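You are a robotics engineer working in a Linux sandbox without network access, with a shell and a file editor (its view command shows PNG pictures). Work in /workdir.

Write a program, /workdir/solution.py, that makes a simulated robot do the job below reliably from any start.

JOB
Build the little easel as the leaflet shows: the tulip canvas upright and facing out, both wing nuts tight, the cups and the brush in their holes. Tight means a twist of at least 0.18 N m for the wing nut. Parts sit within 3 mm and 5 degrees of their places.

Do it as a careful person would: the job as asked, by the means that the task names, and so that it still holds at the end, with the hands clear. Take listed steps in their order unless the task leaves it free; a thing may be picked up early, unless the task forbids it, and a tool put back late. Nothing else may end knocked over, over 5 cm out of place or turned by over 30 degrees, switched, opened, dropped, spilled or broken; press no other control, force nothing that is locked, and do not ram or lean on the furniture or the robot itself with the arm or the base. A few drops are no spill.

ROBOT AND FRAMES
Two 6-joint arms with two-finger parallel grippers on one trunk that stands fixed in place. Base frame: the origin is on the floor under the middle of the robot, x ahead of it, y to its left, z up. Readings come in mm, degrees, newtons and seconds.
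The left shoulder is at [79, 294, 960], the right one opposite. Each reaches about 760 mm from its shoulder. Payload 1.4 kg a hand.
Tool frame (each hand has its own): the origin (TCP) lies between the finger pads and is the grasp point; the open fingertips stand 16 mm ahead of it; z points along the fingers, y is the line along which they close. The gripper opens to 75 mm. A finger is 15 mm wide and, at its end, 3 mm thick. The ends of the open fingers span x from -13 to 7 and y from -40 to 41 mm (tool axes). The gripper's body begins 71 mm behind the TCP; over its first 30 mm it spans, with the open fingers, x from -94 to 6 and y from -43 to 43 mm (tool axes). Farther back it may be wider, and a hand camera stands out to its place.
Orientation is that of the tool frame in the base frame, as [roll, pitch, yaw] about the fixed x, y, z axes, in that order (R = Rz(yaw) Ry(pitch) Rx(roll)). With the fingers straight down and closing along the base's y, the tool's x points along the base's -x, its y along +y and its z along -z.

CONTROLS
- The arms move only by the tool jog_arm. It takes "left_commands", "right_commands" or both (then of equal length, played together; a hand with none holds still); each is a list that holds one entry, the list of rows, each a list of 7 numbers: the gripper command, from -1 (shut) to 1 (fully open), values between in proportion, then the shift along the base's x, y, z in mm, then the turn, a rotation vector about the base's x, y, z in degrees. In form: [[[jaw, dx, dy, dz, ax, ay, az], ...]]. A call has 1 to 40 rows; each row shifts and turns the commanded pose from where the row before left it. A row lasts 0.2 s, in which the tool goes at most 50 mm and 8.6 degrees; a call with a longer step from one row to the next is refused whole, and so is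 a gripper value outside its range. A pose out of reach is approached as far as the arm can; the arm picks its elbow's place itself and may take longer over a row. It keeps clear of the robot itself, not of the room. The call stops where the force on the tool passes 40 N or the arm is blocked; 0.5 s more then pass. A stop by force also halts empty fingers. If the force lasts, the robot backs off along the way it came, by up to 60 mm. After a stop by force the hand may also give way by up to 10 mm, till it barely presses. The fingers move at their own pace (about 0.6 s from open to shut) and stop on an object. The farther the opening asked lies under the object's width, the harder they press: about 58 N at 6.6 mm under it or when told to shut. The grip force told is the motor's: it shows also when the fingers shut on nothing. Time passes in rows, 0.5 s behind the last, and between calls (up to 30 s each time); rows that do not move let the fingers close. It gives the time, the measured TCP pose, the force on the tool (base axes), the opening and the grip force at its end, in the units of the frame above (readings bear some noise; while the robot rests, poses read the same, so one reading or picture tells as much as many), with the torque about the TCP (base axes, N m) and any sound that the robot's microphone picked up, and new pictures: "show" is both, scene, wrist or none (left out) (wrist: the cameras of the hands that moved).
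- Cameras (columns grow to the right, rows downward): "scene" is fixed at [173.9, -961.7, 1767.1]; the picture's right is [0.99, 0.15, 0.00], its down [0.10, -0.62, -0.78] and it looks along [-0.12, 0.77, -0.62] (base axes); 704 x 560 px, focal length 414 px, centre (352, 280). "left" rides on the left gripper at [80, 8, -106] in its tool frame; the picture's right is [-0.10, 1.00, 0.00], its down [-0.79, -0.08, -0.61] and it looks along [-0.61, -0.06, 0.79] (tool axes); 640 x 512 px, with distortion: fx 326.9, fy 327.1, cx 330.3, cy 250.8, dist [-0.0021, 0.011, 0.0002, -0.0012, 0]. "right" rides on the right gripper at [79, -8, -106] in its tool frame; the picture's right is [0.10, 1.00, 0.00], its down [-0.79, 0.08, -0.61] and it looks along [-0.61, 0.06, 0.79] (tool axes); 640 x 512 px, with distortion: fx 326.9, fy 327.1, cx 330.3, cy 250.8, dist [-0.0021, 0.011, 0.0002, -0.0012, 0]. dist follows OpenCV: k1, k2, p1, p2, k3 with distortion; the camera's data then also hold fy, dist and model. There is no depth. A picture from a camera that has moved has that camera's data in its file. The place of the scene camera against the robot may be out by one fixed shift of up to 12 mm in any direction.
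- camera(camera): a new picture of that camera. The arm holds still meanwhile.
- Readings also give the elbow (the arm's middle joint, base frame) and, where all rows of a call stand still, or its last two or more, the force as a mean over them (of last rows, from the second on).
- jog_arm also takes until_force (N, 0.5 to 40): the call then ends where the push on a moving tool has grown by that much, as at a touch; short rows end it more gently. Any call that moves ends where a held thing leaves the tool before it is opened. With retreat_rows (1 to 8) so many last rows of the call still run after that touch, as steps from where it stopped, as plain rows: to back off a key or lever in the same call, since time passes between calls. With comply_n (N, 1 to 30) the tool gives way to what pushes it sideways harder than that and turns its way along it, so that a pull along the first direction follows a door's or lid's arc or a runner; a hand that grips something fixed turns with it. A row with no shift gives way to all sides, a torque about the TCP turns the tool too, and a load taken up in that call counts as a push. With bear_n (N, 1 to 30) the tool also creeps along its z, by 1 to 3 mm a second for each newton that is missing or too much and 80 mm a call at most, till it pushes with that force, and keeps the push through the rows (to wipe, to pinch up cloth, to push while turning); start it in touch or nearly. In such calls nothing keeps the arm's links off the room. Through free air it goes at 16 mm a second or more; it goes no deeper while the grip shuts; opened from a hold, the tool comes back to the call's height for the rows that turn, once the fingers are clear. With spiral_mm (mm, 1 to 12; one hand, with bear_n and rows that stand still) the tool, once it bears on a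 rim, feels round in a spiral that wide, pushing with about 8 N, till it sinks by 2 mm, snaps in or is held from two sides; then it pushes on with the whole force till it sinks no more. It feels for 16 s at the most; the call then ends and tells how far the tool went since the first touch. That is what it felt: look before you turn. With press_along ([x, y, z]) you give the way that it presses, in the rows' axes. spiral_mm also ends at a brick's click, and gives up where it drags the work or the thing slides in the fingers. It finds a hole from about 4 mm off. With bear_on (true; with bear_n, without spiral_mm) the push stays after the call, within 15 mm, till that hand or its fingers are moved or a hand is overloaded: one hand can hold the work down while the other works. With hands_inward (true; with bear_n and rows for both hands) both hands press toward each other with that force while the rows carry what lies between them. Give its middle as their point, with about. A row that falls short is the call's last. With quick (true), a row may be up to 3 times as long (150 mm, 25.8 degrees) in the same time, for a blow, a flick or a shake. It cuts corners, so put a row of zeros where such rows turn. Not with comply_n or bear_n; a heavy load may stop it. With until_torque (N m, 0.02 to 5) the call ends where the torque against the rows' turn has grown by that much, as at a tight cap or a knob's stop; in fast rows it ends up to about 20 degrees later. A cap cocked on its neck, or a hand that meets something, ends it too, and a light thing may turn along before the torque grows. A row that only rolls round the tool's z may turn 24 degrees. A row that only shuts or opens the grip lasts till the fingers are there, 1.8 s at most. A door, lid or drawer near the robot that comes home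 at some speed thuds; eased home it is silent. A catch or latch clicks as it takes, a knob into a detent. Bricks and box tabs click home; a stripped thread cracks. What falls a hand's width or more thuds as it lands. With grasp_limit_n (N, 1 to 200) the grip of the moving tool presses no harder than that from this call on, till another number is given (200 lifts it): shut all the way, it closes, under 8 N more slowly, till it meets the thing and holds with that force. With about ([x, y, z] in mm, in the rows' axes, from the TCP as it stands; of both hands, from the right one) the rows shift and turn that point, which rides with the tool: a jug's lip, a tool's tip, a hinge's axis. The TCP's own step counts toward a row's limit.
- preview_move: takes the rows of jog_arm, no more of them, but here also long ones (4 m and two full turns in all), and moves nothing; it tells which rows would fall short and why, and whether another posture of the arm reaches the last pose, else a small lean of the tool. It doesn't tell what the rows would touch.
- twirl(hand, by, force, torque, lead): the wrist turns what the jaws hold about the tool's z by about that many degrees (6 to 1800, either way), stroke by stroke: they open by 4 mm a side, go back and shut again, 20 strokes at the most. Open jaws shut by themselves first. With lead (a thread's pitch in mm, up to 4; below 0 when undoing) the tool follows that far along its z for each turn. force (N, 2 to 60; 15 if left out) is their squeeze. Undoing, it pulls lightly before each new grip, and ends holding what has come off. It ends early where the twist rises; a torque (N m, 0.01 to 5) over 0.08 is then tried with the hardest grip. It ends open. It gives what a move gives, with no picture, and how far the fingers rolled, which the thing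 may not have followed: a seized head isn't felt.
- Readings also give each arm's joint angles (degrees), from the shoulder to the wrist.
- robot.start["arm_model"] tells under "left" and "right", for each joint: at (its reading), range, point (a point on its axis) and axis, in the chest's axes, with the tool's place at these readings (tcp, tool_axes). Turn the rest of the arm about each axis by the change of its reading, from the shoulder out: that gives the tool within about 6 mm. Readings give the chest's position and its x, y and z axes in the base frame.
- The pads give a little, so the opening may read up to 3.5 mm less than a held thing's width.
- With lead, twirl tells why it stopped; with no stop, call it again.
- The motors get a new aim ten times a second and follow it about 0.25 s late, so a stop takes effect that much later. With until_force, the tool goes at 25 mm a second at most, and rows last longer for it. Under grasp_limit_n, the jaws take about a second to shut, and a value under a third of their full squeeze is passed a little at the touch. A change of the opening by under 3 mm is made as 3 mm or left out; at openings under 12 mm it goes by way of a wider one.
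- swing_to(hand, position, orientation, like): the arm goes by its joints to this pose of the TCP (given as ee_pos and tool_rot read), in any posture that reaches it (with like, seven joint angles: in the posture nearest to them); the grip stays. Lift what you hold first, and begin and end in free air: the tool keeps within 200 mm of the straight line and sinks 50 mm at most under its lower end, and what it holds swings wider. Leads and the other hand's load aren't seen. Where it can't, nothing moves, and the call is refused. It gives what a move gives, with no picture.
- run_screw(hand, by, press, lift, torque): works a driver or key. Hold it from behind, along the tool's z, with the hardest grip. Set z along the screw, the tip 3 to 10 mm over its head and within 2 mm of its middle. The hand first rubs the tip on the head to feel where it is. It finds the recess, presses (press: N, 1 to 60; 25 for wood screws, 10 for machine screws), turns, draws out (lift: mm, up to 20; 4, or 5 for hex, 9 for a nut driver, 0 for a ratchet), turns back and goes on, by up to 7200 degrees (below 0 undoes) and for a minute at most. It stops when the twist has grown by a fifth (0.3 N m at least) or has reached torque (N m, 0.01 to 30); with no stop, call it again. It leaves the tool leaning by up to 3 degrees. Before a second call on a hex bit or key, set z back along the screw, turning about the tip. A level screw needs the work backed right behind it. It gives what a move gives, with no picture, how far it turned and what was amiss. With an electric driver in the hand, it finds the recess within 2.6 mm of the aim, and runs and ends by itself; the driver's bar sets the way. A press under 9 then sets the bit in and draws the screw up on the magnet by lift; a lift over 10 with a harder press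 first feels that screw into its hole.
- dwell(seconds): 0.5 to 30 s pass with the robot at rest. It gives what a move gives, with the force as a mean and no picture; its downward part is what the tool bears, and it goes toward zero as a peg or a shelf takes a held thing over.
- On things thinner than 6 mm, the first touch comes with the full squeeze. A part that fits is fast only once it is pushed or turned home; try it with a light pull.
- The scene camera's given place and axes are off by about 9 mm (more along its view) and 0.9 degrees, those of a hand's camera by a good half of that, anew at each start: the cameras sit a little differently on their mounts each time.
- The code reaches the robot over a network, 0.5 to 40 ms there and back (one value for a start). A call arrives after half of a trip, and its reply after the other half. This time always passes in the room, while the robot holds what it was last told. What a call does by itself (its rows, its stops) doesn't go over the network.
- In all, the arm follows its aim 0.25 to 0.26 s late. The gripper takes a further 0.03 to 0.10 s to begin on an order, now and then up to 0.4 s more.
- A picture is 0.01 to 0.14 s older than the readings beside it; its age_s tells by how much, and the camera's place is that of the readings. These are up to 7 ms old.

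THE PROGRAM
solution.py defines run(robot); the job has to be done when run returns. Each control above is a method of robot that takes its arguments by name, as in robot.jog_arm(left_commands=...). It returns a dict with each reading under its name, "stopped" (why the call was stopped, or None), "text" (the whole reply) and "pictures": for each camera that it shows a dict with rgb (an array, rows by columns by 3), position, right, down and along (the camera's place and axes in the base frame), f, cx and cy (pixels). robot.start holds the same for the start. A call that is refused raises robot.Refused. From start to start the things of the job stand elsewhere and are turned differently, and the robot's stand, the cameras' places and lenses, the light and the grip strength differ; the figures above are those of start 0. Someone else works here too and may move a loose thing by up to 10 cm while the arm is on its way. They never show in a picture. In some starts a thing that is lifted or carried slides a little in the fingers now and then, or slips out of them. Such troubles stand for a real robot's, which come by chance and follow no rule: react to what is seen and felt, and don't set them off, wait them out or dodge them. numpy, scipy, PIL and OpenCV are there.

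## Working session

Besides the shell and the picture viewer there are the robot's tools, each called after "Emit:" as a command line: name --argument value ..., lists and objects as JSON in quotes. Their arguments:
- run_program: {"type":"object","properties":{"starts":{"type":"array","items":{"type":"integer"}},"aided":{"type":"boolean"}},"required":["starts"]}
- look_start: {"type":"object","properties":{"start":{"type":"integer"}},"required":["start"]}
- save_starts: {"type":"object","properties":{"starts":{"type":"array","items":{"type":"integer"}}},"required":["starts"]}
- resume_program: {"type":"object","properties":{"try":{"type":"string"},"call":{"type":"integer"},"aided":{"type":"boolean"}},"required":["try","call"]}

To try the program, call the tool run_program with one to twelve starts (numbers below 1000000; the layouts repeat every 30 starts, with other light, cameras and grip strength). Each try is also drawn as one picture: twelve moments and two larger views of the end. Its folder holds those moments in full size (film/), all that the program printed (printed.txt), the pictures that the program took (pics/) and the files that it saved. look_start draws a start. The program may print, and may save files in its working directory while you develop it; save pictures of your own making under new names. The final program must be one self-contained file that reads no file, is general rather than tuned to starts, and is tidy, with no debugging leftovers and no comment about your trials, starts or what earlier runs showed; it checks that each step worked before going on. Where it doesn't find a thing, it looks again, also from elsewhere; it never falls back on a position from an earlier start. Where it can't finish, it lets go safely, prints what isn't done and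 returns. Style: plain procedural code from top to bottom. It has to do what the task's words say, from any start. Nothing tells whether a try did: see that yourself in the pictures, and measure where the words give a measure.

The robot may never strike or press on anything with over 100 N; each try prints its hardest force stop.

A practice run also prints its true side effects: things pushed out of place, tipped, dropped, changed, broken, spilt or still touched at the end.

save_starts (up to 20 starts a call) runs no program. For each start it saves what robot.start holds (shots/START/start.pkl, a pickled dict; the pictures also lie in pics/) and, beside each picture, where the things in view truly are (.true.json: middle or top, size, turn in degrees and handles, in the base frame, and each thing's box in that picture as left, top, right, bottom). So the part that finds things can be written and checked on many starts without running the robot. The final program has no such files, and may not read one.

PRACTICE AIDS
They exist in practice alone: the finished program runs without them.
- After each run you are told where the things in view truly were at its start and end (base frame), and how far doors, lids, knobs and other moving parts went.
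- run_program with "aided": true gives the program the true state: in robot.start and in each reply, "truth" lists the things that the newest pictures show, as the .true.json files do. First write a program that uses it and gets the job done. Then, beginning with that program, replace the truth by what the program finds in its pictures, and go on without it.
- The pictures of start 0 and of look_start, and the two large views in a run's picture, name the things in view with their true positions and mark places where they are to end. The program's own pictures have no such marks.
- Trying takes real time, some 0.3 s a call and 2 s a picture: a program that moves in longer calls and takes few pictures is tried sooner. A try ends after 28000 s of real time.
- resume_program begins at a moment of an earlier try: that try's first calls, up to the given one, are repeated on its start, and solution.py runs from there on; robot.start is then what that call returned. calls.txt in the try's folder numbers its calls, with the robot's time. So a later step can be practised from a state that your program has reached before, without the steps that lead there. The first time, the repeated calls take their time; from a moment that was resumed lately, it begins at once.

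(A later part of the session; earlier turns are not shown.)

Emit:
run_program --starts '[2,0,5,8,18,10,12,21]' --aided true

```text
start 2: the program ran to its end; ended at 1353 s after 718 calls; force stops 0; side effects: none; picture: runs/039_start2/film.png
truly, at the start (base frame, mm): easel base middle [481.0, 126.0, 753.0], turned -96.0 degrees; canvas ledge middle [424.0, -215.0, 753.0], turned 100.0 degrees; tulip canvas middle [525.0, 360.0, 790.0], turned -90.0 degrees; canvas clamp middle [466.0, 399.0, 746.0], turned -97.0 degrees; easel crossbar middle [299.0, -39.0, 746.0], turned 96.0 degrees; red paintbrush middle [515.0, -80.0, 809.0], turned -90.0 degrees; easel upright middle [350.0, 413.0, 748.0], turned 92.0 degrees; ledge peg middle [321.0, 227.0, 747.0], turned -172.0 degrees; washer middle [515.0, -135.0, 757.0], turned -90.0 degrees; dipper cup middle [302.0, -261.0, 761.0], turned 36.0 degrees; easel upright middle [247.0, 428.0, 748.0], turned 97.0 degrees; ledge peg middle [352.0, -31.0, 747.0], turned -35.0 degrees; washer middle [515.0, -180.0, 757.0], turned -90.0 degrees; wing nut middle [325.0, -195.0, 748.0], turned 15.0 degrees; wing nut middle [603.0, -105.0, 748.0], turned -168.0 degrees; leaflet middle [707.0, 182.0, 873.0], turned -91.0 degrees
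truly, at the end (base frame, mm): easel base middle [393.0, 50.0, 753.0], turned -98.0 degrees; canvas ledge middle [417.0, 47.0, 807.0], turned -98.0 degrees; tulip canvas middle [408.0, 48.0, 853.0], turned -98.0 degrees; canvas clamp middle [413.0, 48.0, 904.0], turned -98.0 degrees; easel crossbar middle [427.0, 46.0, 932.0], turned 83.0 degrees; red paintbrush middle [515.0, -80.0, 809.0], turned -90.0 degrees; easel upright middle [435.0, 100.0, 849.0], turned 82.0 degrees; washer middle [525.0, -119.0, 749.0], turned -98.0 degrees; dipper cup middle [302.0, -261.0, 761.0], turned 36.0 degrees; easel upright middle [420.0, -9.0, 848.0], turned 83.0 degrees; washer middle [435.0, 100.0, 939.0], turned 4.0 degrees; dipper cup middle [664.0, -71.0, 761.0], turned -162.0 degrees; wing nut middle [603.0, -105.0, 748.0], turned -168.0 degrees
Stopped because the washer 1 is out of reach - still to be fitted: washer, nut, nut, cup, cup, brush
calls 718 cpu 200

start 0: the program ran to its end; ended at 969 s after 465 calls; force stops 0; side effects: none; picture: runs/039_start0/film.png
truly, at the start (base frame, mm): easel base middle [482.0, 7.0, 753.0], turned -89.0 degrees; canvas ledge middle [475.0, -245.0, 753.0], turned -88.0 degrees; tulip canvas middle [575.0, 260.0, 790.0], turned -90.0 degrees; canvas clamp middle [490.0, 239.0, 746.0], turned 73.0 degrees; easel crossbar middle [344.0, -123.0, 746.0], turned -68.0 degrees; red paintbrush middle [565.0, -180.0, 809.0], turned -90.0 degrees; easel upright middle [405.0, 288.0, 748.0], turned 90.0 degrees; ledge peg middle [503.0, 370.0, 747.0], turned 92.0 degrees; washer middle [565.0, -235.0, 757.0], turned -90.0 degrees; dipper cup middle [622.0, 44.0, 761.0], turned -170.0 degrees; easel upright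 middle [333.0, 310.0, 748.0], turned 87.0 degrees; ledge peg middle [616.0, -47.0, 747.0], turned 160.0 degrees; washer middle [565.0, -280.0, 757.0], turned -90.0 degrees; dipper cup middle [301.0, -260.0, 761.0], turned 176.0 degrees; wing nut middle [303.0, 11.0, 748.0], turned 142.0 degrees; wing nut middle [633.0, -249.0, 748.0], turned -74.0 degrees
truly, at the end (base frame, mm): easel base middle [442.0, 17.0, 753.0], turned -91.0 degrees; canvas ledge middle [466.0, 16.0, 807.0], turned -91.0 degrees; tulip canvas middle [458.0, 16.0, 853.0], turned -91.0 degrees; canvas clamp middle [462.0, 16.0, 904.0], turned -91.0 degrees; easel crossbar middle [477.0, 16.0, 932.0], turned -91.0 degrees; red paintbrush middle [565.0, -180.0, 809.0], turned -90.0 degrees; easel upright middle [478.0, 71.0, 849.0], turned 89.0 degrees; washer middle [585.0, -217.0, 749.0], turned -60.0 degrees; dipper cup middle [622.0, 44.0, 761.0], turned -170.0 degrees; easel upright middle [476.0, -39.0, 848.0], turned 89.0 degrees; washer middle [477.0, 70.0, 939.0], turned -42.0 degrees; dipper cup middle [301.0, -260.0, 761.0], turned 176.0 degrees; wing nut middle [303.0, 11.0, 748.0], turned 142.0 degrees; wing nut middle [633.0, -249.0, 748.0], turned -74.0 degrees
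Stopped because the washer 1 is out of reach - still to be fitted: washer, nut, nut, cup, cup, brush
calls 465 cpu 159

start 5: the program ran to its end; ended at 446 s after 234 calls; force stops 0; side effects: none; picture: runs/039_start5/film.png
truly, at the start (base frame, mm): easel base middle [423.0, 169.0, 753.0], turned -91.0 degrees; canvas ledge middle [390.0, -211.0, 753.0], turned 95.0 degrees; tulip canvas middle [475.0, 410.0, 790.0], turned -90.0 degrees; canvas clamp middle [384.0, 415.0, 746.0], turned -88.0 degrees; easel crossbar middle [249.0, -235.0, 746.0], turned -14.0 degrees; red paintbrush middle [465.0, -30.0, 809.0], turned -90.0 degrees; easel upright middle [294.0, 431.0, 748.0], turned 92.0 degrees; ledge peg middle [277.0, 245.0, 747.0], turned -64.0 degrees; washer middle [458.0, -87.0, 757.0], turned -87.0 degrees; dipper cup middle [201.0, 190.0, 761.0], turned -31.0 degrees; easel upright middle [177.0, 420.0, 748.0], turned 91.0 degrees; ledge peg middle [231.0, 44.0, 747.0], turned 92.0 degrees; washer middle [465.0, -130.0, 757.0], turned -90.0 degrees; dipper cup middle [539.0, -142.0, 761.0], turned -98.0 degrees; wing nut middle [536.0, -18.0, 748.0], turned 127.0 degrees; wing nut middle [278.0, -153.0, 748.0], turned 22.0 degrees
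truly, at the end (base frame, mm): easel base middle [414.0, 193.0, 753.0], turned -72.0 degrees; canvas ledge middle [390.0, -211.0, 753.0], turned 95.0 degrees; tulip canvas middle [475.0, 410.0, 790.0], turned -90.0 degrees; canvas clamp middle [384.0, 415.0, 746.0], turned -88.0 degrees; easel crossbar middle [249.0, -235.0, 746.0], turned -14.0 degrees; easel upright middle [464.0, 151.0, 848.0], turned 108.0 degrees; easel upright middle [175.0, 440.0, 748.0], turned 94.0 degrees
Stopped because no free way for the left arm - still to be fitted: upright, peg, peg, ledge, canvas, clamp, crossbar, washer, washer, nut, nut, cup, cup, brush
calls 234 cpu 114

start 8: the program ran to its end; ended at 2143 s after 1014 calls; force stops 0; side effects: none; picture: runs/039_start8/film.png
truly, at the start (base frame, mm): easel base middle [519.0, -6.0, 753.0], turned 11.0 degrees; canvas ledge middle [440.0, -260.0, 753.0], turned -17.0 degrees; tulip canvas middle [575.0, 260.0, 790.0], turned -90.0 degrees; canvas clamp middle [497.0, 245.0, 746.0], turned -84.0 degrees; easel crossbar middle [708.0, -353.0, 746.0], turned 79.0 degrees; red paintbrush middle [565.0, -180.0, 809.0], turned -90.0 degrees; easel upright middle [415.0, 229.0, 748.0], turned 86.0 degrees; ledge peg middle [343.0, -25.0, 747.0], turned 84.0 degrees; washer middle [565.0, -235.0, 757.0], turned -90.0 degrees; dipper cup middle [309.0, -113.0, 761.0], turned 134.0 degrees; easel upright middle [307.0, 161.0, 748.0], turned 72.0 degrees; ledge peg middle [300.0, -222.0, 747.0], turned -98.0 degrees; washer middle [565.0, -280.0, 757.0], turned -90.0 degrees; dipper cup middle [454.0, -420.0, 761.0], turned -73.0 degrees; wing nut middle [364.0, -142.0, 748.0], turned 9.0 degrees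; wing nut middle [422.0, -141.0, 748.0], turned -122.0 degrees
truly, at the end (base frame, mm): 
Stopped because the washer 1 is out of reach - still to be fitted: washer, nut, nut, cup, cup, brush
calls 1014 cpu 322

start 18: the program ran to its end; ended at 1879 s after 730 calls; force stops 0; side effects: none; picture: runs/039_start18/film.png
truly, at the start (base frame, mm): easel base middle [566.0, -47.0, 753.0], turned 88.0 degrees; canvas ledge middle [503.0, -327.0, 753.0], turned -62.0 degrees; tulip canvas middle [625.0, 210.0, 790.0], turned -90.0 degrees; canvas clamp middle [545.0, 193.0, 746.0], turned -85.0 degrees; easel crossbar middle [408.0, -32.0, 746.0], turned 120.0 degrees; red paintbrush middle [615.0, -230.0, 809.0], turned -90.0 degrees; easel upright middle [463.0, 242.0, 748.0], turned 93.0 degrees; ledge peg middle [317.0, 15.0, 747.0], turned -7.0 degrees; washer middle [615.0, -285.0, 757.0], turned -90.0 degrees; dipper cup middle [387.0, -177.0, 761.0], turned -58.0 degrees; easel upright middle [337.0, 228.0, 748.0], turned 98.0 degrees; ledge peg middle [464.0, 114.0, 747.0], turned -92.0 degrees; washer middle [615.0, -330.0, 757.0], turned -90.0 degrees; dipper cup middle [388.0, -404.0, 761.0], turned -11.0 degrees; wing nut middle [406.0, -259.0, 748.0], turned 119.0 degrees; wing nut middle [340.0, 95.0, 748.0], turned -150.0 degrees
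truly, at the end (base frame, mm): easel base middle [398.0, -108.0, 753.0], turned -103.0 degrees; canvas ledge middle [422.0, -112.0, 808.0], turned -103.0 degrees; tulip canvas middle [382.0, 229.0, 746.0], turned 69.0 degrees; canvas clamp middle [545.0, 193.0, 746.0], turned -85.0 degrees; easel crossbar middle [403.0, -524.0, 746.0], turned -57.0 degrees; red paintbrush middle [615.0, -230.0, 809.0], turned -90.0 degrees; easel upright middle [420.0, -169.0, 848.0], turned 77.0 degrees; washer middle [615.0, -285.0, 757.0], turned -90.0 degrees; dipper cup middle [328.0, -553.0, 761.0], turned -40.0 degrees; easel upright middle [444.0, -62.0, 848.0], turned 77.0 degrees; ledge peg middle [435.0, -59.0, 788.0], turned -104.0 degrees; washer middle [615.0, -330.0, 757.0], turned -90.0 degrees; dipper cup middle [388.0, -404.0, 761.0], turned -11.0 degrees; wing nut middle [406.0, -259.0, 748.0], turned 119.0 degrees; wing nut middle [340.0, 95.0, 748.0], turned -150.0 degrees
Stopped because the canvas was not found - still to be fitted: canvas, clamp, crossbar, washer, washer, nut, nut, cup, cup, brush
calls 730 cpu 425

start 10: the program ran to its end; ended at 214 s after 80 calls; force stops 0; side effects: none; picture: runs/039_start10/film.png
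truly, at the start (base frame, mm): easel base middle [471.0, 70.0, 753.0], turned -86.0 degrees; canvas ledge middle [441.0, -352.0, 753.0], turned 15.0 degrees; tulip canvas middle [475.0, 310.0, 790.0], turned -90.0 degrees; canvas clamp middle [380.0, 350.0, 746.0], turned 89.0 degrees; easel crossbar middle [269.0, -129.0, 746.0], turned -24.0 degrees; red paintbrush middle [465.0, -130.0, 809.0], turned -90.0 degrees; easel upright middle [305.0, 338.0, 748.0], turned 90.0 degrees; ledge peg middle [339.0, 66.0, 747.0], turned -1.0 degrees; washer middle [474.0, -187.0, 757.0], turned -87.0 degrees; dipper cup middle [322.0, -221.0, 761.0], turned -3.0 degrees; easel upright middle [230.0, 369.0, 748.0], turned 85.0 degrees; ledge peg middle [272.0, 63.0, 747.0], turned 132.0 degrees; washer middle [465.0, -230.0, 757.0], turned -90.0 degrees; dipper cup middle [537.0, -236.0, 761.0], turned 31.0 degrees; wing nut middle [194.0, 53.0, 748.0], turned -7.0 degrees; leaflet middle [699.0, 94.0, 873.0], turned -86.0 degrees
truly, at the end (base frame, mm): easel base middle [471.0, 70.0, 753.0], turned -86.0 degrees; canvas ledge middle [441.0, -352.0, 753.0], turned 15.0 degrees; tulip canvas middle [475.0, 310.0, 790.0], turned -90.0 degrees; canvas clamp middle [380.0, 350.0, 746.0], turned 89.0 degrees; easel crossbar middle [269.0, -129.0, 746.0], turned -24.0 degrees; red paintbrush middle [465.0, -130.0, 809.0], turned -90.0 degrees; easel upright middle [305.0, 338.0, 748.0], turned 90.0 degrees; ledge peg middle [339.0, 66.0, 747.0], turned -1.0 degrees; washer middle [474.0, -187.0, 757.0], turned -87.0 degrees; dipper cup middle [322.0, -221.0, 761.0], turned -3.0 degrees; easel upright middle [230.0, 369.0, 748.0], turned 85.0 degrees; washer middle [465.0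, -230.0, 757.0], turned -90.0 degrees; dipper cup middle [537.0, -236.0, 761.0], turned 31.0 degrees
Stopped because the nut 1 was not found - still to be fitted: upright, upright, peg, peg, ledge, canvas, clamp, crossbar, washer, washer, nut, nut, cup, cup, brush
calls 80 cpu 82

start 12: the program crashed; ended at 1048 s after 585 calls; force stops 0; side effects: hframe washer0 is still touched; picture: runs/039_start12/film.png
truly, at the start (base frame, mm): easel base middle [442.0, 33.0, 753.0], turned -95.0 degrees; canvas ledge middle [453.0, -378.0, 753.0], turned -170.0 degrees; tulip canvas middle [525.0, 260.0, 790.0], turned -90.0 degrees; canvas clamp middle [425.0, 306.0, 746.0], turned -88.0 degrees; easel crossbar middle [387.0, -197.0, 746.0], turned -70.0 degrees; red paintbrush middle [515.0, -180.0, 809.0], turned -90.0 degrees; easel upright middle [355.0, 288.0, 748.0], turned 90.0 degrees; ledge peg middle [604.0, 104.0, 747.0], turned -9.0 degrees; washer middle [515.0, -235.0, 757.0], turned -90.0 degrees; dipper cup middle [224.0, -307.0, 761.0], turned 78.0 degrees; easel upright middle [259.0, 248.0, 748.0], turned 87.0 degrees; ledge peg middle [593.0, -50.0, 747.0], turned 120.0 degrees; washer middle [515.0, -280.0, 757.0], turned -90.0 degrees; dipper cup middle [309.0, -138.0, 761.0], turned -17.0 degrees; wing nut middle [276.0, -245.0, 748.0], turned 26.0 degrees; wing nut middle [218.0, 48.0, 748.0], turned 23.0 degrees
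truly, at the end (base frame, mm): easel base middle [412.0, 29.0, 753.0], turned -91.0 degrees; canvas ledge middle [436.0, 28.0, 807.0], turned -91.0 degrees; tulip canvas middle [427.0, 28.0, 853.0], turned -91.0 degrees; canvas clamp middle [432.0, 28.0, 904.0], turned -91.0 degrees; easel crossbar middle [447.0, 28.0, 932.0], turned -91.0 degrees; red paintbrush middle [515.0, -180.0, 809.0], turned -90.0 degrees; easel upright middle [445.0, -27.0, 848.0], turned 89.0 degrees; ledge peg middle [438.0, 83.0, 788.0], turned -92.0 degrees; washer middle [451.0, 89.0, 950.0], turned 13.0 degrees; dipper cup middle [224.0, -307.0, 761.0], turned 78.0 degrees; easel upright middle [448.0, 83.0, 849.0], turned 89.0 degrees; washer middle [523.0, -263.0, 749.0], turned -93.0 degrees; dipper cup middle [309.0, -138.0, 761.0], turned -17.0 degrees; leaflet middle [751.0, -41.0, 873.0], turned -89.0 degrees
Traceback (most recent call last):
  File "solution.py", line 2436, in run
    finish_step()
    ~~~~~~~~~~~^^
  File "solution.py", line 2420, in finish_step
    checkpoint()
    ~~~~~~~~~~^^
  File "solution.py", line 580, in checkpoint
    with open('state_%d.pk'%D['n'],'wb') as f: pickle.dump(({k:v for k,v in S.items() if k not in('robot','now','views')},{k:v for k,v in S['now'].items() if k!='pictures'},extra),f)
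                                               ~~~~~~~~~~~^^^^^^^^^^^^^^^^^^^^^^^^^^^^^^^^^^^^^^^^^^^^^^^^^^^^^^^^^^^^^^^^^^^^^^^^^^^^^^^^^^^^^^^^^^^^^^^^^^^^^^^^^^^^^^^^^^^^^^^^^^^^
_pickle.PicklingError: Can't pickle <function drop_home at 0x7fad6bb84cc0>: import of module '<run_path>' failed

start 21: the program crashed; ended at 1058 s after 583 calls; force stops 0; side effects: hframe washer0 is still touched; picture: runs/039_start21/film.png
truly, at the start (base frame, mm): easel base middle [440.0, -35.0, 753.0], turned 84.0 degrees; canvas ledge middle [428.0, -295.0, 753.0], turned -92.0 degrees; tulip canvas middle [525.0, 210.0, 790.0], turned -90.0 degrees; canvas clamp middle [450.0, 248.0, 746.0], turned -101.0 degrees; easel crossbar middle [287.0, -425.0, 746.0], turned -138.0 degrees; red paintbrush middle [515.0, -230.0, 809.0], turned -90.0 degrees; easel upright middle [348.0, 248.0, 748.0], turned 95.0 degrees; ledge peg middle [303.0, 106.0, 747.0], turned 153.0 degrees; washer middle [515.0, -285.0, 757.0], turned -90.0 degrees; dipper cup middle [345.0, -240.0, 761.0], turned -60.0 degrees; easel upright middle [230.0, 233.0, 748.0], turned 92.0 degrees; ledge peg middle [290.0, -174.0, 747.0], turned 51.0 degrees; dipper cup middle [573.0, -227.0, 761.0], turned -75.0 degrees; wing nut middle [239.0, -120.0, 748.0], turned -133.0 degrees; wing nut middle [311.0, 7.0, 748.0], turned 47.0 degrees
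truly, at the end (base frame, mm): easel base middle [416.0, -30.0, 753.0], turned -88.0 degrees; canvas ledge middle [440.0, -29.0, 807.0], turned -88.0 degrees; tulip canvas middle [430.0, -29.0, 853.0], turned -88.0 degrees; canvas clamp middle [435.0, -29.0, 904.0], turned -88.0 degrees; easel crossbar middle [451.0, -28.0, 932.0], turned -88.0 degrees; red paintbrush middle [515.0, -230.0, 809.0], turned -90.0 degrees; easel upright middle [452.0, -84.0, 848.0], turned 92.0 degrees; washer middle [448.0, 26.0, 942.0], turned -33.0 degrees; dipper cup middle [403.0, -530.0, 761.0], turned -32.0 degrees; easel upright middle [449.0, 26.0, 848.0], turned 92.0 degrees; washer middle [530.0, -361.0, 743.0], turned -130.0 degrees; dipper cup middle [573.0, -227.0, 761.0], turned -75.0 degrees; leaflet middle [735.0, -125.0, 873.0], turned -88.0 degrees
Traceback (most recent call last):
  File "solution.py", line 2436, in run
    finish_step()
    ~~~~~~~~~~~^^
  File "solution.py", line 2420, in finish_step
    checkpoint()
    ~~~~~~~~~~^^
  File "solution.py", line 580, in checkpoint
    with open('state_%d.pk'%D['n'],'wb') as f: pickle.dump(({k:v for k,v in S.items() if k not in('robot','now','views')},{k:v for k,v in S['now'].items() if k!='pictures'},extra),f)
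                                               ~~~~~~~~~~~^^^^^^^^^^^^^^^^^^^^^^^^^^^^^^^^^^^^^^^^^^^^^^^^^^^^^^^^^^^^^^^^^^^^^^^^^^^^^^^^^^^^^^^^^^^^^^^^^^^^^^^^^^^^^^^^^^^^^^^^^^^^
_pickle.PicklingError: Can't pickle <function drop_home at 0x7ff47f834cc0>: import of module '<run_path>' failed
```

```bash
cd /workdir && for s in 2 0; do echo "## $s"; grep -n "=== \|TROUBLE" runs/039_start$s/log.txt | cut -c1-130; done; grep -n -A60 "FIT washer" runs/039_start0/log.txt | cut -c1-170 | head -120
```

```text
## 2
868:[44] === MOVE crossbar right 6.21 0.0 [ 464.31 -395.2 ]
876:[60] === MOVE peg 1 right 8.53 0.0 [ 384.71 -363.23]
878:[62] TROUBLE the peg 1 is not where it was
903:[66] === MOVE peg 1 right 8.53 0.0 [ 384.71 -363.23]
939:[127] === FIT upright 1 left 1.53
972:[156] === FIT upright 2 left 1.51
1006:[185] === FIT peg 1 right 4.26
1069:[237] === MOVE ledge right 11.89 0.0 [ 372.12 -352.77]
1076:[253] === FIT peg 2 left 4.25
1143:[302] === FIT ledge right 3.61
1231:[376] === FIT canvas left 2.65
1297:[422] === MOVE clamp left 9.15 0.0 [348.81 337.73]
1304:[436] === FIT clamp left 2.34
1362:[482] === FIT crossbar right 1.95
1499:[593] === FIT washer 2 right 3.27
1587:[664] === FIT washer 1 right 3.03
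1592:[675] TROUBLE the fingers missed the washer 1
2393:[711] TROUBLE the washer 1 was not found
2454:[717] === MOVE washer 1 left inf 0.0 None
2455:[717] TROUBLE the washer 1 is out of reach
2456:[717] === MOVE washer 1 left inf 0.0 None
2457:[717] TROUBLE the washer 1 is out of reach
2458:[717] === MOVE washer 1 left inf 0.0 None
2459:[717] TROUBLE the washer 1 is out of reach
2460:[717] === MOVE washer 1 left inf 0.0 None
2461:[717] TROUBLE the washer 1 is out of reach
2462:[717] === MOVE washer 1 left inf 0.0 None
2463:[717] TROUBLE the washer 1 is out of reach
2464:[717] === MOVE washer 1 left inf 0.0 None
2465:[717] TROUBLE the washer 1 is out of reach
2466:[717] === MOVE washer 1 left inf 0.0 None
2467:[717] TROUBLE the washer 1 is out of reach
2468:[717] === MOVE washer 1 left inf 0.0 None
2469:[717] TROUBLE the washer 1 is out of reach
## 0
887:[74] === MOVE peg 2 right 15.83 -16 [ 377.25 -526.62]
913:[92] === FIT upright 2 left 1.38
946:[117] === FIT upright 1 left 1.41
980:[145] === FIT peg 2 right 5.6
1051:[202] === MOVE ledge right 16.64 0.0 [ 357.22 -434.19]
1058:[216] === MOVE peg 1 left 9.03 0.0 [274.89 209.09]
1065:[230] === FIT peg 1 right 4.1
1124:[276] === FIT ledge right 3.63
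1170:[311] === FIT canvas left 5.13
1210:[342] === FIT clamp left 6.27
1263:[386] === FIT crossbar right 3.05
1296:[415] === FIT washer 2 right 3.86
1334:[445] === FIT washer 1 right 3.26
1339:[456] TROUBLE the fingers missed the washer 1
1363:[459] === MOVE washer 1 left inf 0.0 None
1364:[459] TROUBLE the washer 1 is out of reach
1365:[460] === MOVE washer 1 left inf 0.0 None
1366:[460] TROUBLE the washer 1 is out of reach
1367:[461] === MOVE washer 1 left inf 0.0 None
1368:[461] TROUBLE the washer 1 is out of reach
1369:[462] === MOVE washer 1 left inf 0.0 None
1370:[462] TROUBLE the washer 1 is out of reach
1371:[463] === MOVE washer 1 left inf 0.0 None
1372:[463] TROUBLE the washer 1 is out of reach
1373:[464] === MOVE washer 1 left inf 0.0 None
1374:[464] TROUBLE the washer 1 is out of reach
1375:[464] === MOVE washer 1 left inf 0.0 None
1376:[464] TROUBLE the washer 1 is out of reach
1377:[464] === MOVE washer 1 left inf 0.0 None
1378:[464] TROUBLE the washer 1 is out of reach
1379:[464] === MOVE washer 1 left inf 0.0 None
1380:[464] TROUBLE the washer 1 is out of reach
1296:[415] === FIT washer 2 right 3.86
1297-[418]   fit washer 2 n 97 sup 0.91 [ 0.62 -1.71 -0.67  0.    0.01 -0.01]
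1298-[422]   settle [-1.01  0.89  0.05] [-1.01  0.99  0.25] [-1.18 -0.08 -0.41]
1299-[424]   settle [-1.41  0.4  -0.22] [-1.01  0.5  -0.62]
1300-[425] gripped washer 2 17.2 58.4 [-0.9   0.32 -0.71]
1301-[426] lifted [-1.23 -0.13 -5.71  0.15  0.17  0.19]
1302-[428] watch 27 [0.79 0.88] [ 409.54  185.51 1085.15]
1303-[430]   fit base n 0 sup 0.0 [-0. -0.  0.  0.  0.  0.]
1304-[430]   fit base n 129 sup 1.0 [ 0.43 -0.46 -0.44 -0.03  0.02 -0.36]
1305-[430]   fit held washer 2 n 55 sup 0.99 [-0.02 -0.05 -0.02  0.   -0.04 -0.  ]
1306-[430]   fit mate n 92 sup 0.74 [-0.34  1.8   0.14  0.01  0.06 -0.34]
1307-[430]   fit mate n 131 sup 0.63 [-0.17  1.3   0.02 -0.05 -0.05 -0.05]
1308-[430]   fit washer 2 n 65 sup 0.63 [ 1.84  0.09 -1.75 -0.27  0.07  0.05]
1309-[430] line_up [ 1.37  2.26 -1.18 -0.15  0.29  0.21  0.6  -0.   -0.19 -0.01 -0.06 -0.  ] [0.54 0.47 0.35 0.52 0.7  0.5 ]
1310-[430] leans [ 8.98 24.18 14.8  -2.72] [2.51 2.08 1.92 2.36] [0, 1, 2]
1311-[432]   settle [-3.19  2.09 -4.53] [-1.57  0.72 -1.83]
1312-[434]   fit base n 9 sup 1.0 [-0.04 -0.63 -0.03 -0.    0.01 -0.38]
1313-[434]   fit base n 129 sup 0.99 [ 0.5  -0.29 -0.38 -0.01  0.02 -0.36]
1314-[434]   fit held washer 2 n 55 sup 0.95 [ 0.04 -0.03 -0.1   0.03 -0.33 -0.02]
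1315-[434]   fit mate n 95 sup 0.73 [ 0.68  3.42  0.15  0.13 -0.06 -0.55]
1316-[434]   fit mate n 119 sup 0.67 [ 0.17  1.68 -0.06 -0.01 -0.07  0.07]
1317-[434]   fit washer 2 n 67 sup 0.67 [ 2.63  0.14 -2.03 -0.19 -0.12  0.09]
1318-[434] line_up [ 1.91  3.83 -1.17  0.11  0.2   0.41  0.81  0.03 -0.26 -0.02 -0.41  0.  ] [0.45 0.41 0.28 0.52 0.7  0.52]
1319-[436]   settle [ 0.08 -0.02  4.01] [ 0.09 -0.76  0.61]
1320-[437] entered? 0 -8.53 [-2.11 -2.47 -4.52]
1321-[440]   fit base n 14 sup 1.0 [-0.35 -0.42 -0.02 -0.    0.01 -0.52]
1322-[440]   fit base n 128 sup 0.99 [ 0.32 -0.42 -0.79 -0.04  0.04 -0.33]
1323-[440]   fit held washer 2 n 48 sup 0.66 [ 0.03 -0.   -0.12  0.01 -0.32 -0.01]
1324-[440]   fit mate n 75 sup 0.71 [ 1.21  2.72  0.15  0.05  0.01 -0.64]
1325-[440]   fit mate n 94 sup 0.7 [ 0.44  1.14 -0.05 -0.05 -0.06 -0.21]
1326-[440]   fit washer 2 n 62 sup 0.8 [ 2.8   0.49 -1.09 -0.18  0.15  0.02]
1327-[440] line_up [ 2.41  3.65 -0.94 -0.03  0.33  0.42  0.62  0.04 -0.18 -0.01 -0.32  0.  ] [0.46 0.42 0.29 0.55 0.72 0.52]
1328-[440] home? True [-0.13 -0.4   4.73] 1.0
1329-[445]   fit base n 16 sup 1.0 [ 0.35 -0.58 -0.04 -0.    0.01 -0.56]
1330-[445]   fit mate n 76 sup 0.81 [ 1.54  3.27  0.21  0.01 -0.   -0.46]
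1331-[445]   fit placed washer 2 n 96 sup 0.7 [  0.19  -0.14  -0.45   0.49   0.21 160.  ]
1332-[445] placed washer 2 right 0.81 96 0.7 [ 0.19 -0.14 -0.45] 0.51
1333-[445]   TRUTH washer [-53.6   34.07 173.  ] yaw 49.0 tilt 0 [938.0, 940.0]
1334:[445] === FIT washer 1 right 3.26
1335-[448]   fit washer 1 n 98 sup 0.92 [ 0.82 -1.9  -0.64  0.02  0.03 -0.01]
1336-[452]   settle [-1.62  0.81  1.38] [-1.63  0.51  0.28] [-1.55  1.38 -0.38]
1337-[454]   settle [-1.87 -0.31 -1.97] [-0.45 -0.03 -0.89]
1338-[455] gripped washer 1 0.0 44.4 [5.96 2.14 6.9 ]
1339-[456] TROUBLE the fingers missed the washer 1
1340-[459]   fit washer 1 n 112 sup 0.34 [-11.6    0.49   0.    -0.    -0.    -0.  ]
1341-[459]   fit washer 1 n 112 sup 0.36 [-0.04 -0.1   0.05 -0.01 -0.   -0.  ]
1342-[459]   fit washer 1 n 22 sup 0.46 [-0.03  1.84 -0.01 -0.   -0.    0.01]
1343-[459]   fit washer 1 n 22 sup 0.45 [-0.09  0.64 -0.01 -0.   -0.    0.01]
1344-[459]   fit washer 1 n 22 sup 0.46 [-0.03  1.84 -0.01 -0.   -0.    0.01]
1345-[459]   fit washer 1 n 22 sup 0.45 [-0.09  0.64 -0.01 -0.   -0.    0.01]
1346-[459]   fit washer 1 n 36 sup 0.67 [ 0.68 -0.46  0.02  0.   -0.01 -0.  ]
1347-[459]   fit washer 1 n 36 sup 0.67 [ 0.04 -0.02 -0.01  0.   -0.01 -0.  ]
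1348-[459]   fit washer 1 n 36 sup 0.67 [ 0.68 -0.46  0.02  0.   -0.01 -0.  ]
1349-[459]   fit washer 1 n 36 sup 0.67 [ 0.04 -0.02 -0.01  0.   -0.01 -0.  ]
1350-[459]   fit washer 1 n 52 sup 1.0 [-2.32  0.09  0.23 -0.   -0.01 -0.01]
1351-[459]   fit washer 1 n 52 sup 1.0 [-0.01  0.    0.26 -0.   -0.01 -0.01]
1352-[459]   fit washer 1 n 52 sup 1.0 [-2.31  0.08  0.23 -0.   -0.01 -0.01]
1353-[459]   fit washer 1 n 52 sup 1.0 [-0.01  0.01  0.26 -0.   -0.01 -0.01]
1354-[459]   fit washer 1 n 22 sup 0.68 [ 2.73  1.18  0.09 -0.   -0.   -0.02]
1355-[459]   fit washer 1 n 22 sup 0.68 [ 3.43 -0.72  0.25 -0.01 -0.   -0.01]
1356-[459]   fit washer 1 n 22 sup 0.68 [ 2.73  1.18  0.09 -0.   -0.   -0.02]
1357-[459]   fit washer 1 n 22 sup 0.68 [ 3.43 -0.72  0.25 -0.01 -0.   -0.01]
1358-[459]   fit washer 1 n 18 sup 0.44 [ 0.31  0.54 -0.01  0.   -0.01 -0.  ]
1359-[459]   fit washer 1 n 18 sup 0.56 [ 0.01  0.72 -0.02  0.   -0.01 -0.  ]
1360-[459]   fit washer 1 n 18 sup 0.44 [ 0.31  0.54 -0.01  0.   -0.01 -0.  ]
1361-[459]   fit washer 1 n 18 sup 0.56 [ 0.01  0.72 -0.02  0.   -0.01 -0.  ]
1362-[459] locate washer 1 [0.68 0.76] [0.68 0.76] [0.36 0.6 ]
1363-[459] === MOVE washer 1 left inf 0.0 None
1364-[459] TROUBLE the washer 1 is out of reach
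1365-[460] === MOVE washer 1 left inf 0.0 None
1366-[460] TROUBLE the washer 1 is out of reach
1367-[461] === MOVE washer 1 left inf 0.0 None
1368-[461] TROUBLE the washer 1 is out of reach
1369-[462] === MOVE washer 1 left inf 0.0 None
1370-[462] TROUBLE the washer 1 is out of reach
1371-[463] === MOVE washer 1 left inf 0.0 None
1372-[463] TROUBLE the washer 1 is out of reach
1373-[464] === MOVE washer 1 left inf 0.0 None
1374-[464] TROUBLE the washer 1 is out of reach
1375-[464] === MOVE washer 1 left inf 0.0 None
1376-[464] TROUBLE the washer 1 is out of reach
1377-[464] === MOVE washer 1 left inf 0.0 None
1378-[464] TROUBLE the washer 1 is out of reach
1379-[464] === MOVE washer 1 left inf 0.0 None
1380-[464] TROUBLE the washer 1 is out of reach
1381-[465] END 9 969.4 159.23
```

View /workdir/runs/039_start0/film.png

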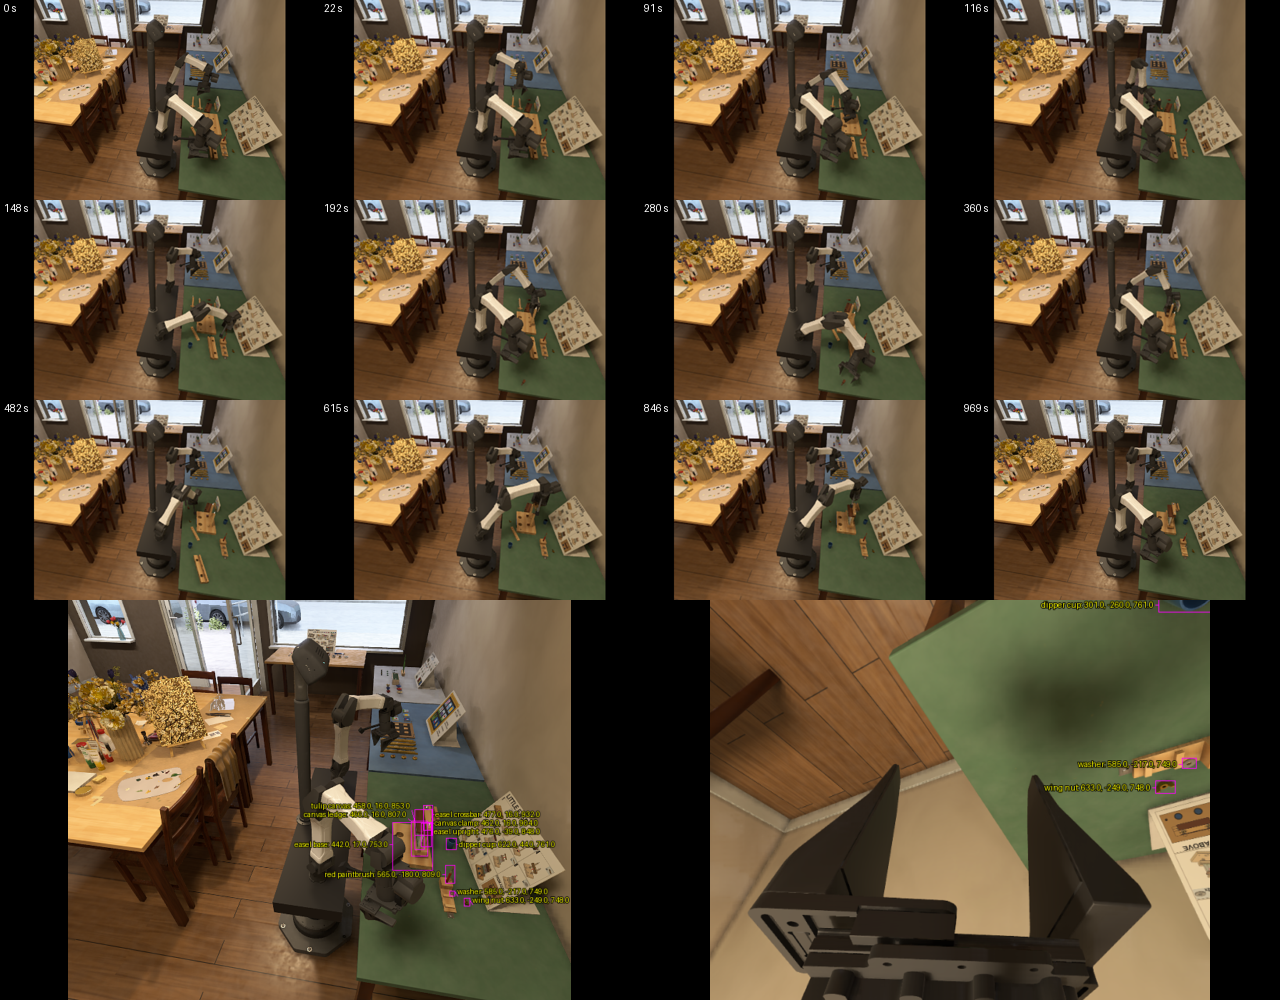

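```bash
cd /workdir && for s in 5 8 18 10 12 21; do echo "## $s"; grep -n "=== \|TROUBLE" runs/039_start$s/log.txt | uniq -f1 | cut -c1-110 | head -48; done; cat dev.py | head -70; cat fake.py
```

```text
## 5
887:[74] === FIT upright 1 left 1.4
920:[101] === MOVE upright 2 left 16.14 0.0 [-6.95 39.39  0.  ]
947:[111] === FIT upright 2 left 2.37
953:[120] TROUBLE no free way for the left arm
955:[126] === FIT upright 2 left 3.38
961:[134] TROUBLE no free way for the left arm
963:[141] === FIT upright 2 left 4.2
969:[151] TROUBLE no free way for the left arm
971:[157] === FIT upright 2 left 7.03
977:[165] TROUBLE no free way for the left arm
979:[171] === FIT upright 2 left 8.24
985:[181] TROUBLE no free way for the left arm
987:[188] === FIT upright 2 left 10.36
989:[190] TROUBLE the upright 2 is not where it was
1013:[193] === MOVE upright 2 left 16.03 0.0 [80.  0.  0.]
1015:[195] TROUBLE the upright 2 is not where it was
1039:[198] === MOVE upright 2 left 16.04 0.0 [80.  0.  0.]
1041:[200] TROUBLE the upright 2 is not where it was
1065:[203] === MOVE upright 2 left 16.04 0.0 [61.28 51.42  0.  ]
1067:[205] TROUBLE the upright 2 is not where it was
1091:[208] === MOVE upright 2 left 16.02 0.0 [75.18 27.36  0.  ]
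1118:[218] === MOVE upright 2 left 10.91 0.0 [172.01 588.04]
1124:[227] TROUBLE no free way for the left arm
## 8
868:[44] === MOVE upright 1 left 6.3 0.0 [355.28 307.07]
876:[58] === MOVE peg 2 left 9.09 0.0 [449.48 508.18]
884:[74] === MOVE nut 1 right 6.52 0.0 [ 407.81 -528.32]
892:[90] === MOVE nut 2 right 6.47 0.0 [ 486.29 -528.39]
914:[135] TROUBLE the base slipped out of the fingers
959:[171] === FIT upright 1 left 1.64
992:[202] === FIT upright 2 left 1.78
1037:[241] === FIT peg 2 left 4.43
1101:[294] === MOVE ledge right 17.24 0.0 [ 300.39 -452.13]
1108:[310] === MOVE peg 1 right 8.89 0.0 [ 520.17 -400.05]
1115:[325] === FIT peg 1 right 4.25
1174:[371] === FIT ledge right 3.86
1230:[416] === MOVE canvas left 13.6 3 [297.55 245.5 ]
1260:[435] === FIT canvas left 5.74
1300:[466] === MOVE clamp left 6.72 0.0 [347.81 252.  ]
1303:[468] TROUBLE the left arm was stopped on its way
1304:[468] === MOVE clamp left 6.45 0.0 [424.44 179.58]
1312:[484] === FIT clamp right 1.96
1356:[522] === MOVE crossbar right 17.96 0.0 [-145.55 -122.13    0.  ]
1383:[533] === MOVE crossbar right 16.79 0.0 [-178.54  -64.98    0.  ]
1410:[543] === MOVE crossbar right 16.86 0.0 [-178.54  -64.98    0.  ]
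1478:[555] === MOVE crossbar right 16.8 0.0 [-178.54  -64.98    0.  ]
1505:[565] === MOVE crossbar right 16.82 0.0 [-178.54  -64.98    0.  ]
1532:[575] === MOVE crossbar right 16.79 0.0 [-178.54  -64.98    0.  ]
1559:[585] === MOVE crossbar right 16.76 0.0 [-178.54  -64.98    0.  ]
1586:[593] === MOVE crossbar right 16.72 0.0 [-178.54  -64.98    0.  ]
1613:[603] === MOVE crossbar right 16.8 0.0 [-178.54  -64.98    0.  ]
1640:[613] === MOVE crossbar right 16.79 0.0 [-178.54  -64.98    0.  ]
1667:[622] === MOVE crossbar right 16.81 0.0 [-178.54  -64.98    0.  ]
1694:[631] === MOVE crossbar right 16.82 0.0 [-178.54  -64.98    0.  ]
1789:[651] === MOVE crossbar right 16.73 0.0 [-178.54  -64.98    0.  ]
1816:[660] === MOVE crossbar right 16.79 0.0 [-178.54  -64.98    0.  ]
1843:[669] === MOVE crossbar right 16.8 0.0 [-178.54  -64.98    0.  ]
1870:[679] === MOVE crossbar right 16.72 0.0 [-178.54  -64.98    0.  ]
1897:[689] === MOVE crossbar right 16.73 0.0 [-178.54  -64.98    0.  ]
1924:[698] === MOVE crossbar right 16.91 0.0 [-178.54  -64.98    0.  ]
1951:[708] === MOVE crossbar right 16.82 0.0 [-178.54  -64.98    0.  ]
1978:[717] === MOVE crossbar right 16.77 0.0 [-178.54  -64.98    0.  ]
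2005:[727] === MOVE crossbar right 16.86 0.0 [-178.54  -64.98    0.  ]
2032:[737] === MOVE crossbar right 16.89 0.0 [-178.54  -64.98    0.  ]
2059:[747] === MOVE crossbar right 16.87 0.0 [-178.54  -64.98    0.  ]
2190:[761] === MOVE crossbar right 16.88 0.0 [-178.54  -64.98    0.  ]
2217:[771] === MOVE crossbar right 16.79 0.0 [-178.54  -64.98    0.  ]
2244:[780] === MOVE crossbar right 16.85 0.0 [-178.54  -64.98    0.  ]
2317:[810] === MOVE crossbar right 16.76 0.0 [-178.54  -64.98    0.  ]
2344:[819] === MOVE crossbar right 16.95 0.0 [-178.54  -64.98    0.  ]
2372:[829] === FIT crossbar right 1.98
2405:[859] === FIT washer 2 right 2.84
## 18
868:[44] === MOVE ledge right 8.22 0.0 [ 495.27 -500.91]
870:[46] TROUBLE the ledge is not where it was
895:[49] === MOVE crossbar right 6.1 0.0 [ 407.81 -528.32]
903:[62] === MOVE cup 1 right 4.94 0.0 [ 333.05 -555.79]
949:[145] === FIT upright 2 left 1.53
982:[175] === FIT upright 1 left 1.54
1017:[203] === FIT peg 1 left 4.11
1073:[250] === FIT peg 2 right 5.29
1132:[298] === MOVE ledge right 10.22 0.0 [400.64 249.91]
1139:[315] === FIT ledge left 4.29
1173:[344] === MOVE canvas left 18.97 10 [368.32 258.55]
1988:[400] TROUBLE the canvas was not found
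## 10
## 12
887:[74] === MOVE peg 2 left 14.58 16 [342.36 491.64]
917:[93] === FIT upright 2 left 1.37
950:[121] === FIT upright 1 left 1.54
984:[149] === FIT peg 2 left 4.3
1047:[197] === MOVE crossbar right 18.58 0.0 [ 366.61 -525.63]
1054:[211] === MOVE peg 1 right 12.11 0.0 [ 318.1  -286.84]
1061:[226] === FIT peg 1 right 5.2
1127:[276] === FIT ledge right 3.79
1210:[347] === FIT canvas left 1.51
1258:[380] === FIT clamp left 2.08
1291:[409] === FIT crossbar right 2.07
1324:[439] === FIT washer 2 right 3.32
1329:[450] TROUBLE the fingers missed the washer 2
1353:[453] === FIT washer 1 right 3.98
1544:[585] TROUBLE the washer 1 did not go in
## 21
873:[53] TROUBLE the base slipped out of the fingers
940:[91] === FIT upright 1 left 1.37
973:[120] === FIT upright 2 left 1.91
1007:[150] === FIT peg 1 left 5.15
1070:[201] === MOVE cup 1 right 21.51 0.0 [ 408.99 -532.54]
1077:[217] === MOVE ledge right 16.49 0.0 [ 418.29 -385.35]
1084:[231] === MOVE peg 2 right 8.54 0.0 [ 288.31 -238.53]
1091:[245] === FIT peg 2 left 4.13
1150:[292] === FIT ledge right 3.38
1185:[321] === FIT canvas left 2.1
1260:[374] === FIT clamp left 3.45
1305:[414] === FIT crossbar right 2.15
1339:[443] === FIT washer 2 right 3.06
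1344:[453] TROUBLE the fingers missed the washer 2
1368:[456] === FIT washer 1 right 3.34
1552:[583] TROUBLE the washer 1 did not go in
import sys,os,glob
os.chdir('/workdir')
for f in ('kin','vis','models','parts','ctl','plan','find'):
    if os.path.exists(f'src/{f}.py'): exec(compile(open(f'src/{f}.py').read(),f'src/{f}.py','exec'))
from tools_m import *
np.set_printoptions(precision=2,suppress=True,linewidth=180)
def campose(p): return frame(p['position'],Rotation.from_matrix(np.array([p['right'],p['down'],p['along']]).T).as_matrix())
def draw(view,items,scale=3,crop=None,pad=15,flip=True):
    im=view['rgb'][:,:,::-1].astype(np.uint8); uvs=[]
    for model,C,*o in items:
        pts,_,_=contour(view,model,C,*o); uvs.append(project(view,apply(C,pts)))
    if crop is None:
        a=np.vstack(uvs); crop=(max(0,int(a[:,0].min()-pad)),max(0,int(a[:,1].min()-pad)),int(a[:,0].max()+pad),int(a[:,1].max()+pad))
    im=im[crop[1]:crop[3],crop[0]:crop[2]]
    if scale>50: scale=scale/max(im.shape[:2])
    im=cv2.resize(im,None,fx=scale,fy=scale,interpolation=cv2.INTER_CUBIC)
    for k,uv in enumerate(uvs):
        for u,v in (uv-crop[:2]+0.5)*scale-0.5: cv2.circle(im,(int(u*8),int(v*8)),8,((255,255,0),(255,0,255),(0,255,0),(0,0,255))[k%4],-1,cv2.LINE_AA,3)
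    return np.ascontiguousarray(im[::-1,::-1]) if flip else im
def rectify(view,C,x0,x1,y0,y1,z,s=6,grid=10):
    g=np.stack(np.meshgrid(x0+(np.arange((x1-x0)*s))/s,y1-np.arange((y1-y0)*s)/s,[z]),-1)[:,:,0]
    im=sample(view['rgb'],project(view,apply(C,g)))[:,:,::-1].astype(np.uint8).copy(); ov=im.copy()
    for x in range(int(np.ceil(x0/grid))*grid,x1,grid):
        cv2.line(ov,((x-x0)*s,0),((x-x0)*s,9999),(255,255,255),1); cv2.putText(im,str(x),((x-x0)*s+1,10),0,0.35,(255,255,0),1)
    for y in range(int(np.ceil(y0/grid))*grid,y1,grid):
        cv2.line(ov,(0,(y1-y)*s),(9999,(y1-y)*s),(255,255,255),1); cv2.putText(im,str(y),(0,(y1-y)*s-1),0,0.35,(255,255,0),1)
    return cv2.addWeighted(im,0.75,ov,0.25,0)
import json
def run_views(d):
    """views of a run (lazy): list of dicts with 'file'"""
    vs=loadall(d+'/views.pk'); fs=[f for f in sorted(glob.glob(d+'/pics/*.png')) if not os.path.basename(f).startswith('000_') and ('left.png' in f or 'right.png' in f)]
    if len(fs)!=len(vs): print('count mismatch',len(fs),len(vs))
    for v,f in zip(vs,fs): v['file']=f
    return vs
def full(v):
    w=make_view({'rgb':cv2.imread(v['file'])[:,:,::-1],'f':v['fx'],'fy':v['fy'],'cx':v['cx'],'cy':v['cy'],'dist':v['dist']}); w.update(v)
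    w['blocked']=cover(w,gripper(round(v['opening'])),inv(v['mount']),3); return w
def rd(r,h): return frame(r[h+'_ee_pos'],Rotation.from_euler('xyz',r[h+'_tool_rot'],degrees=True).as_matrix())
def log(*a): pass
def truth_pose(t):
    c=np.array(t['centre'],float); n=t['name']; T=shift(*c)@rz(t['yaw'])
    return T
def calibrated(d,verbose=False):
    """survey views of a run, calibrated against the base (found by truth)"""
    vs=[full(v) for v in run_views(d)]
    S.clear(); S.update(sights=[],errors={h:ARM_USUAL.copy() for h in SIDE},mount={})
    for v in vs: S['mount'][v['hand']]=v['mount']
    tr={}
    for v in vs:
        for t in v['truth'] or []: tr[(t['name'],tuple(t['centre']))]=t
    b=[t for t in tr.values() if t['name']=='easel base'][0]
    S['marks']=[truth_pose(b)@shift(z=13)]
    vs=[v for v in vs if v['opening']>70]
    for rnd in range(2):
        S['sights']=[]
        for v in vs:
            v['pose']=camera_pose(v['hand'],v['q']); C=inv(v['pose'])@S['marks'][0]
            if rnd==0: C=best_shift(v,BASE,C,45)
            r=fit(v,BASE,C,[30,30,30,8,8,8],widths=(8,6,4,2.5,1.5,1,.8))
            if verbose: print(v['n'],r['count'],round(r['support'],2))
            if r['support']>.75 and r['count']>100: note_sight(v,r,0)
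        calibrate()
    for v in vs: v['pose']=camera_pose(v['hand'],v['q'])
    return vs,list(tr.values())
def show_fits(d,ns,out='tmp/a.png',cols=3,size=480,pad=25,crop=True):
    fs=loadall(d+'/fits.pk'); vs={v['n']:v for v in run_views(d)}; ims=[]
    for n in ns:
        im=cv2.imread(vs[n]['file']); own=[f for f in fs if f['n']==n]
        a=np.vstack([f['uv'] for f in own]+[np.zeros((0,2))])
        c=(max(0,int(a[:,0].min()-pad)),max(0,int(a[:,1].min()-pad)),int(a[:,0].max()+pad),int(a[:,1].max()+pad)) if len(a) and crop else (0,0,640,512)
# offline kinematic stand-in, for planner tests
import sys,os,glob,time,pickle,json
os.chdir('/workdir')
FILES=['kin','vis','models','parts','devlog','ctl','plan','find','work','job']
for f in FILES:
    if os.path.exists(f'src/{f}.py'): exec(compile(open(f'src/{f}.py').read(),f'src/{f}.py','exec'))
from tools_m import *
VERB=[0]
def log(*a):
    if VERB[0]: print(*[round(float(x),2) if isinstance(x,(float,np.floating)) else x for x in a])
def log_call(*a): D['n']+=1
def log_fit(*a): pass
def log_truth(*a): pass
def checkpoint(**k): pass
class Fake:
    def __init__(s,now): s.now=dict(now,stopped=None,text=''); s.start=s.now; s.width=0
    def jog_arm(s,**kw):
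        s.now=dict(s.now)
        for h in SIDE:
            if h+'_commands' not in kw: continue
            T=S['aim'][h].copy()
            for r in kw[h+'_commands'][0]:
                assert norm(np.array(r[1:4]))<=50 and norm(np.array(r[4:]))<=8.6,r
                T=frame(T[:3,3]+r[1:4],rot(r[4:])@T[:3,:3]); s.now['time']+=.2
            s.now[h+'_ee_pos']=T[:3,3].tolist(); s.now[h+'_tool_rot']=Rotation.from_matrix(T[:3,:3]).as_euler('xyz',degrees=True).tolist()
            s.now[h+'_opening']=max((r[0]+1)*37.5,s.width if r[0]==-1 else 0); s.now['time']+=.5
        return s.now
def look(hand):
    D['v']+=1; q=angles(hand); return dict(S['blank'][hand],hand=hand,q=q,opening=opening(hand),pose=camera_pose(hand,q),n=0)
def sight(view,name,*a,**k):
    S['robot'].width=KINDS[S['things'][name]['kind']]['grips'][0]['width']-.7; return dict(support=1,count=200,pose=S['things'][name]['pose'])
def sight_held(view,*a,**k): return dict(support=1,count=200,pose=S['held']['pose'])
def line_up(step,hands): D['v']+=len(hands); return 2
def resume(path):
    e=restore(None,path); S['robot']=Fake(S['now']); S['now']=S['robot'].now; return e

TRUE={'easel base':('base',(0,0,-13)),'easel upright':('upright',(0,0,82.5)),'ledge peg':('peg',(0,-1,0)),'canvas ledge':('ledge',(0,-10.25,13)),'tulip canvas':('canvas',(0,0,45)),
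'canvas clamp':('clamp',(0,-14.6,6)),'easel crossbar':('crossbar',(0,0,6)),'washer':('washer',(0,0,1)),'wing nut':('nut',(0,0,8)),'dipper cup':('cup',(0,0,21)),'red paintbrush':('brush',(0,0,65))}
def things_from_truth(tr):
    out={}
    for t in tr:
        if t['name'] not in TRUE: continue
        kind,c=TRUE[t['name']]; P=shift(*t['centre'])@rz(t['yaw'])@(ry(90) if kind=='upright' else np.eye(4))@inv(frame(c))
        name=kind if kind not in('upright','peg','washer','nut','cup') else kind+(' 2' if kind+' 1' in out else ' 1')
        out[name]=dict(kind=kind,model=KINDS[kind]['model'],pose=P)
    b,c=out['brush']['pose'][:3,3],out['canvas']['pose'][:3,3]
    out['rack']=dict(kind='rack',model=RACK,pose=shift(b[0],b[1],TABLE)); out['stand']=dict(kind='stand',model=STAND,pose=shift(c[0],c[1],TABLE)@rz(-90))
    out['leaflet']=dict(kind='leaflet',model=shape(10,block(-5,100,-230,230,0,80),block(40,200,-230,230,80,170),block(90,200,-230,230,170,270)),pose=shift(b[0]+105,b[1]+230,TABLE))
    S['table']=(b[0]-348,b[1]-400,b[1]+800)
    return out
SURVEY = [(400, 370, 1020, 5, 25), (300, 330, 1000, 0, 0), (300, 200, 990, -90, 0), (330, 110, 1000, -80, 22), (400, 110, 1020, -15, 25), (310, 100, 990, -20, 0)]
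```

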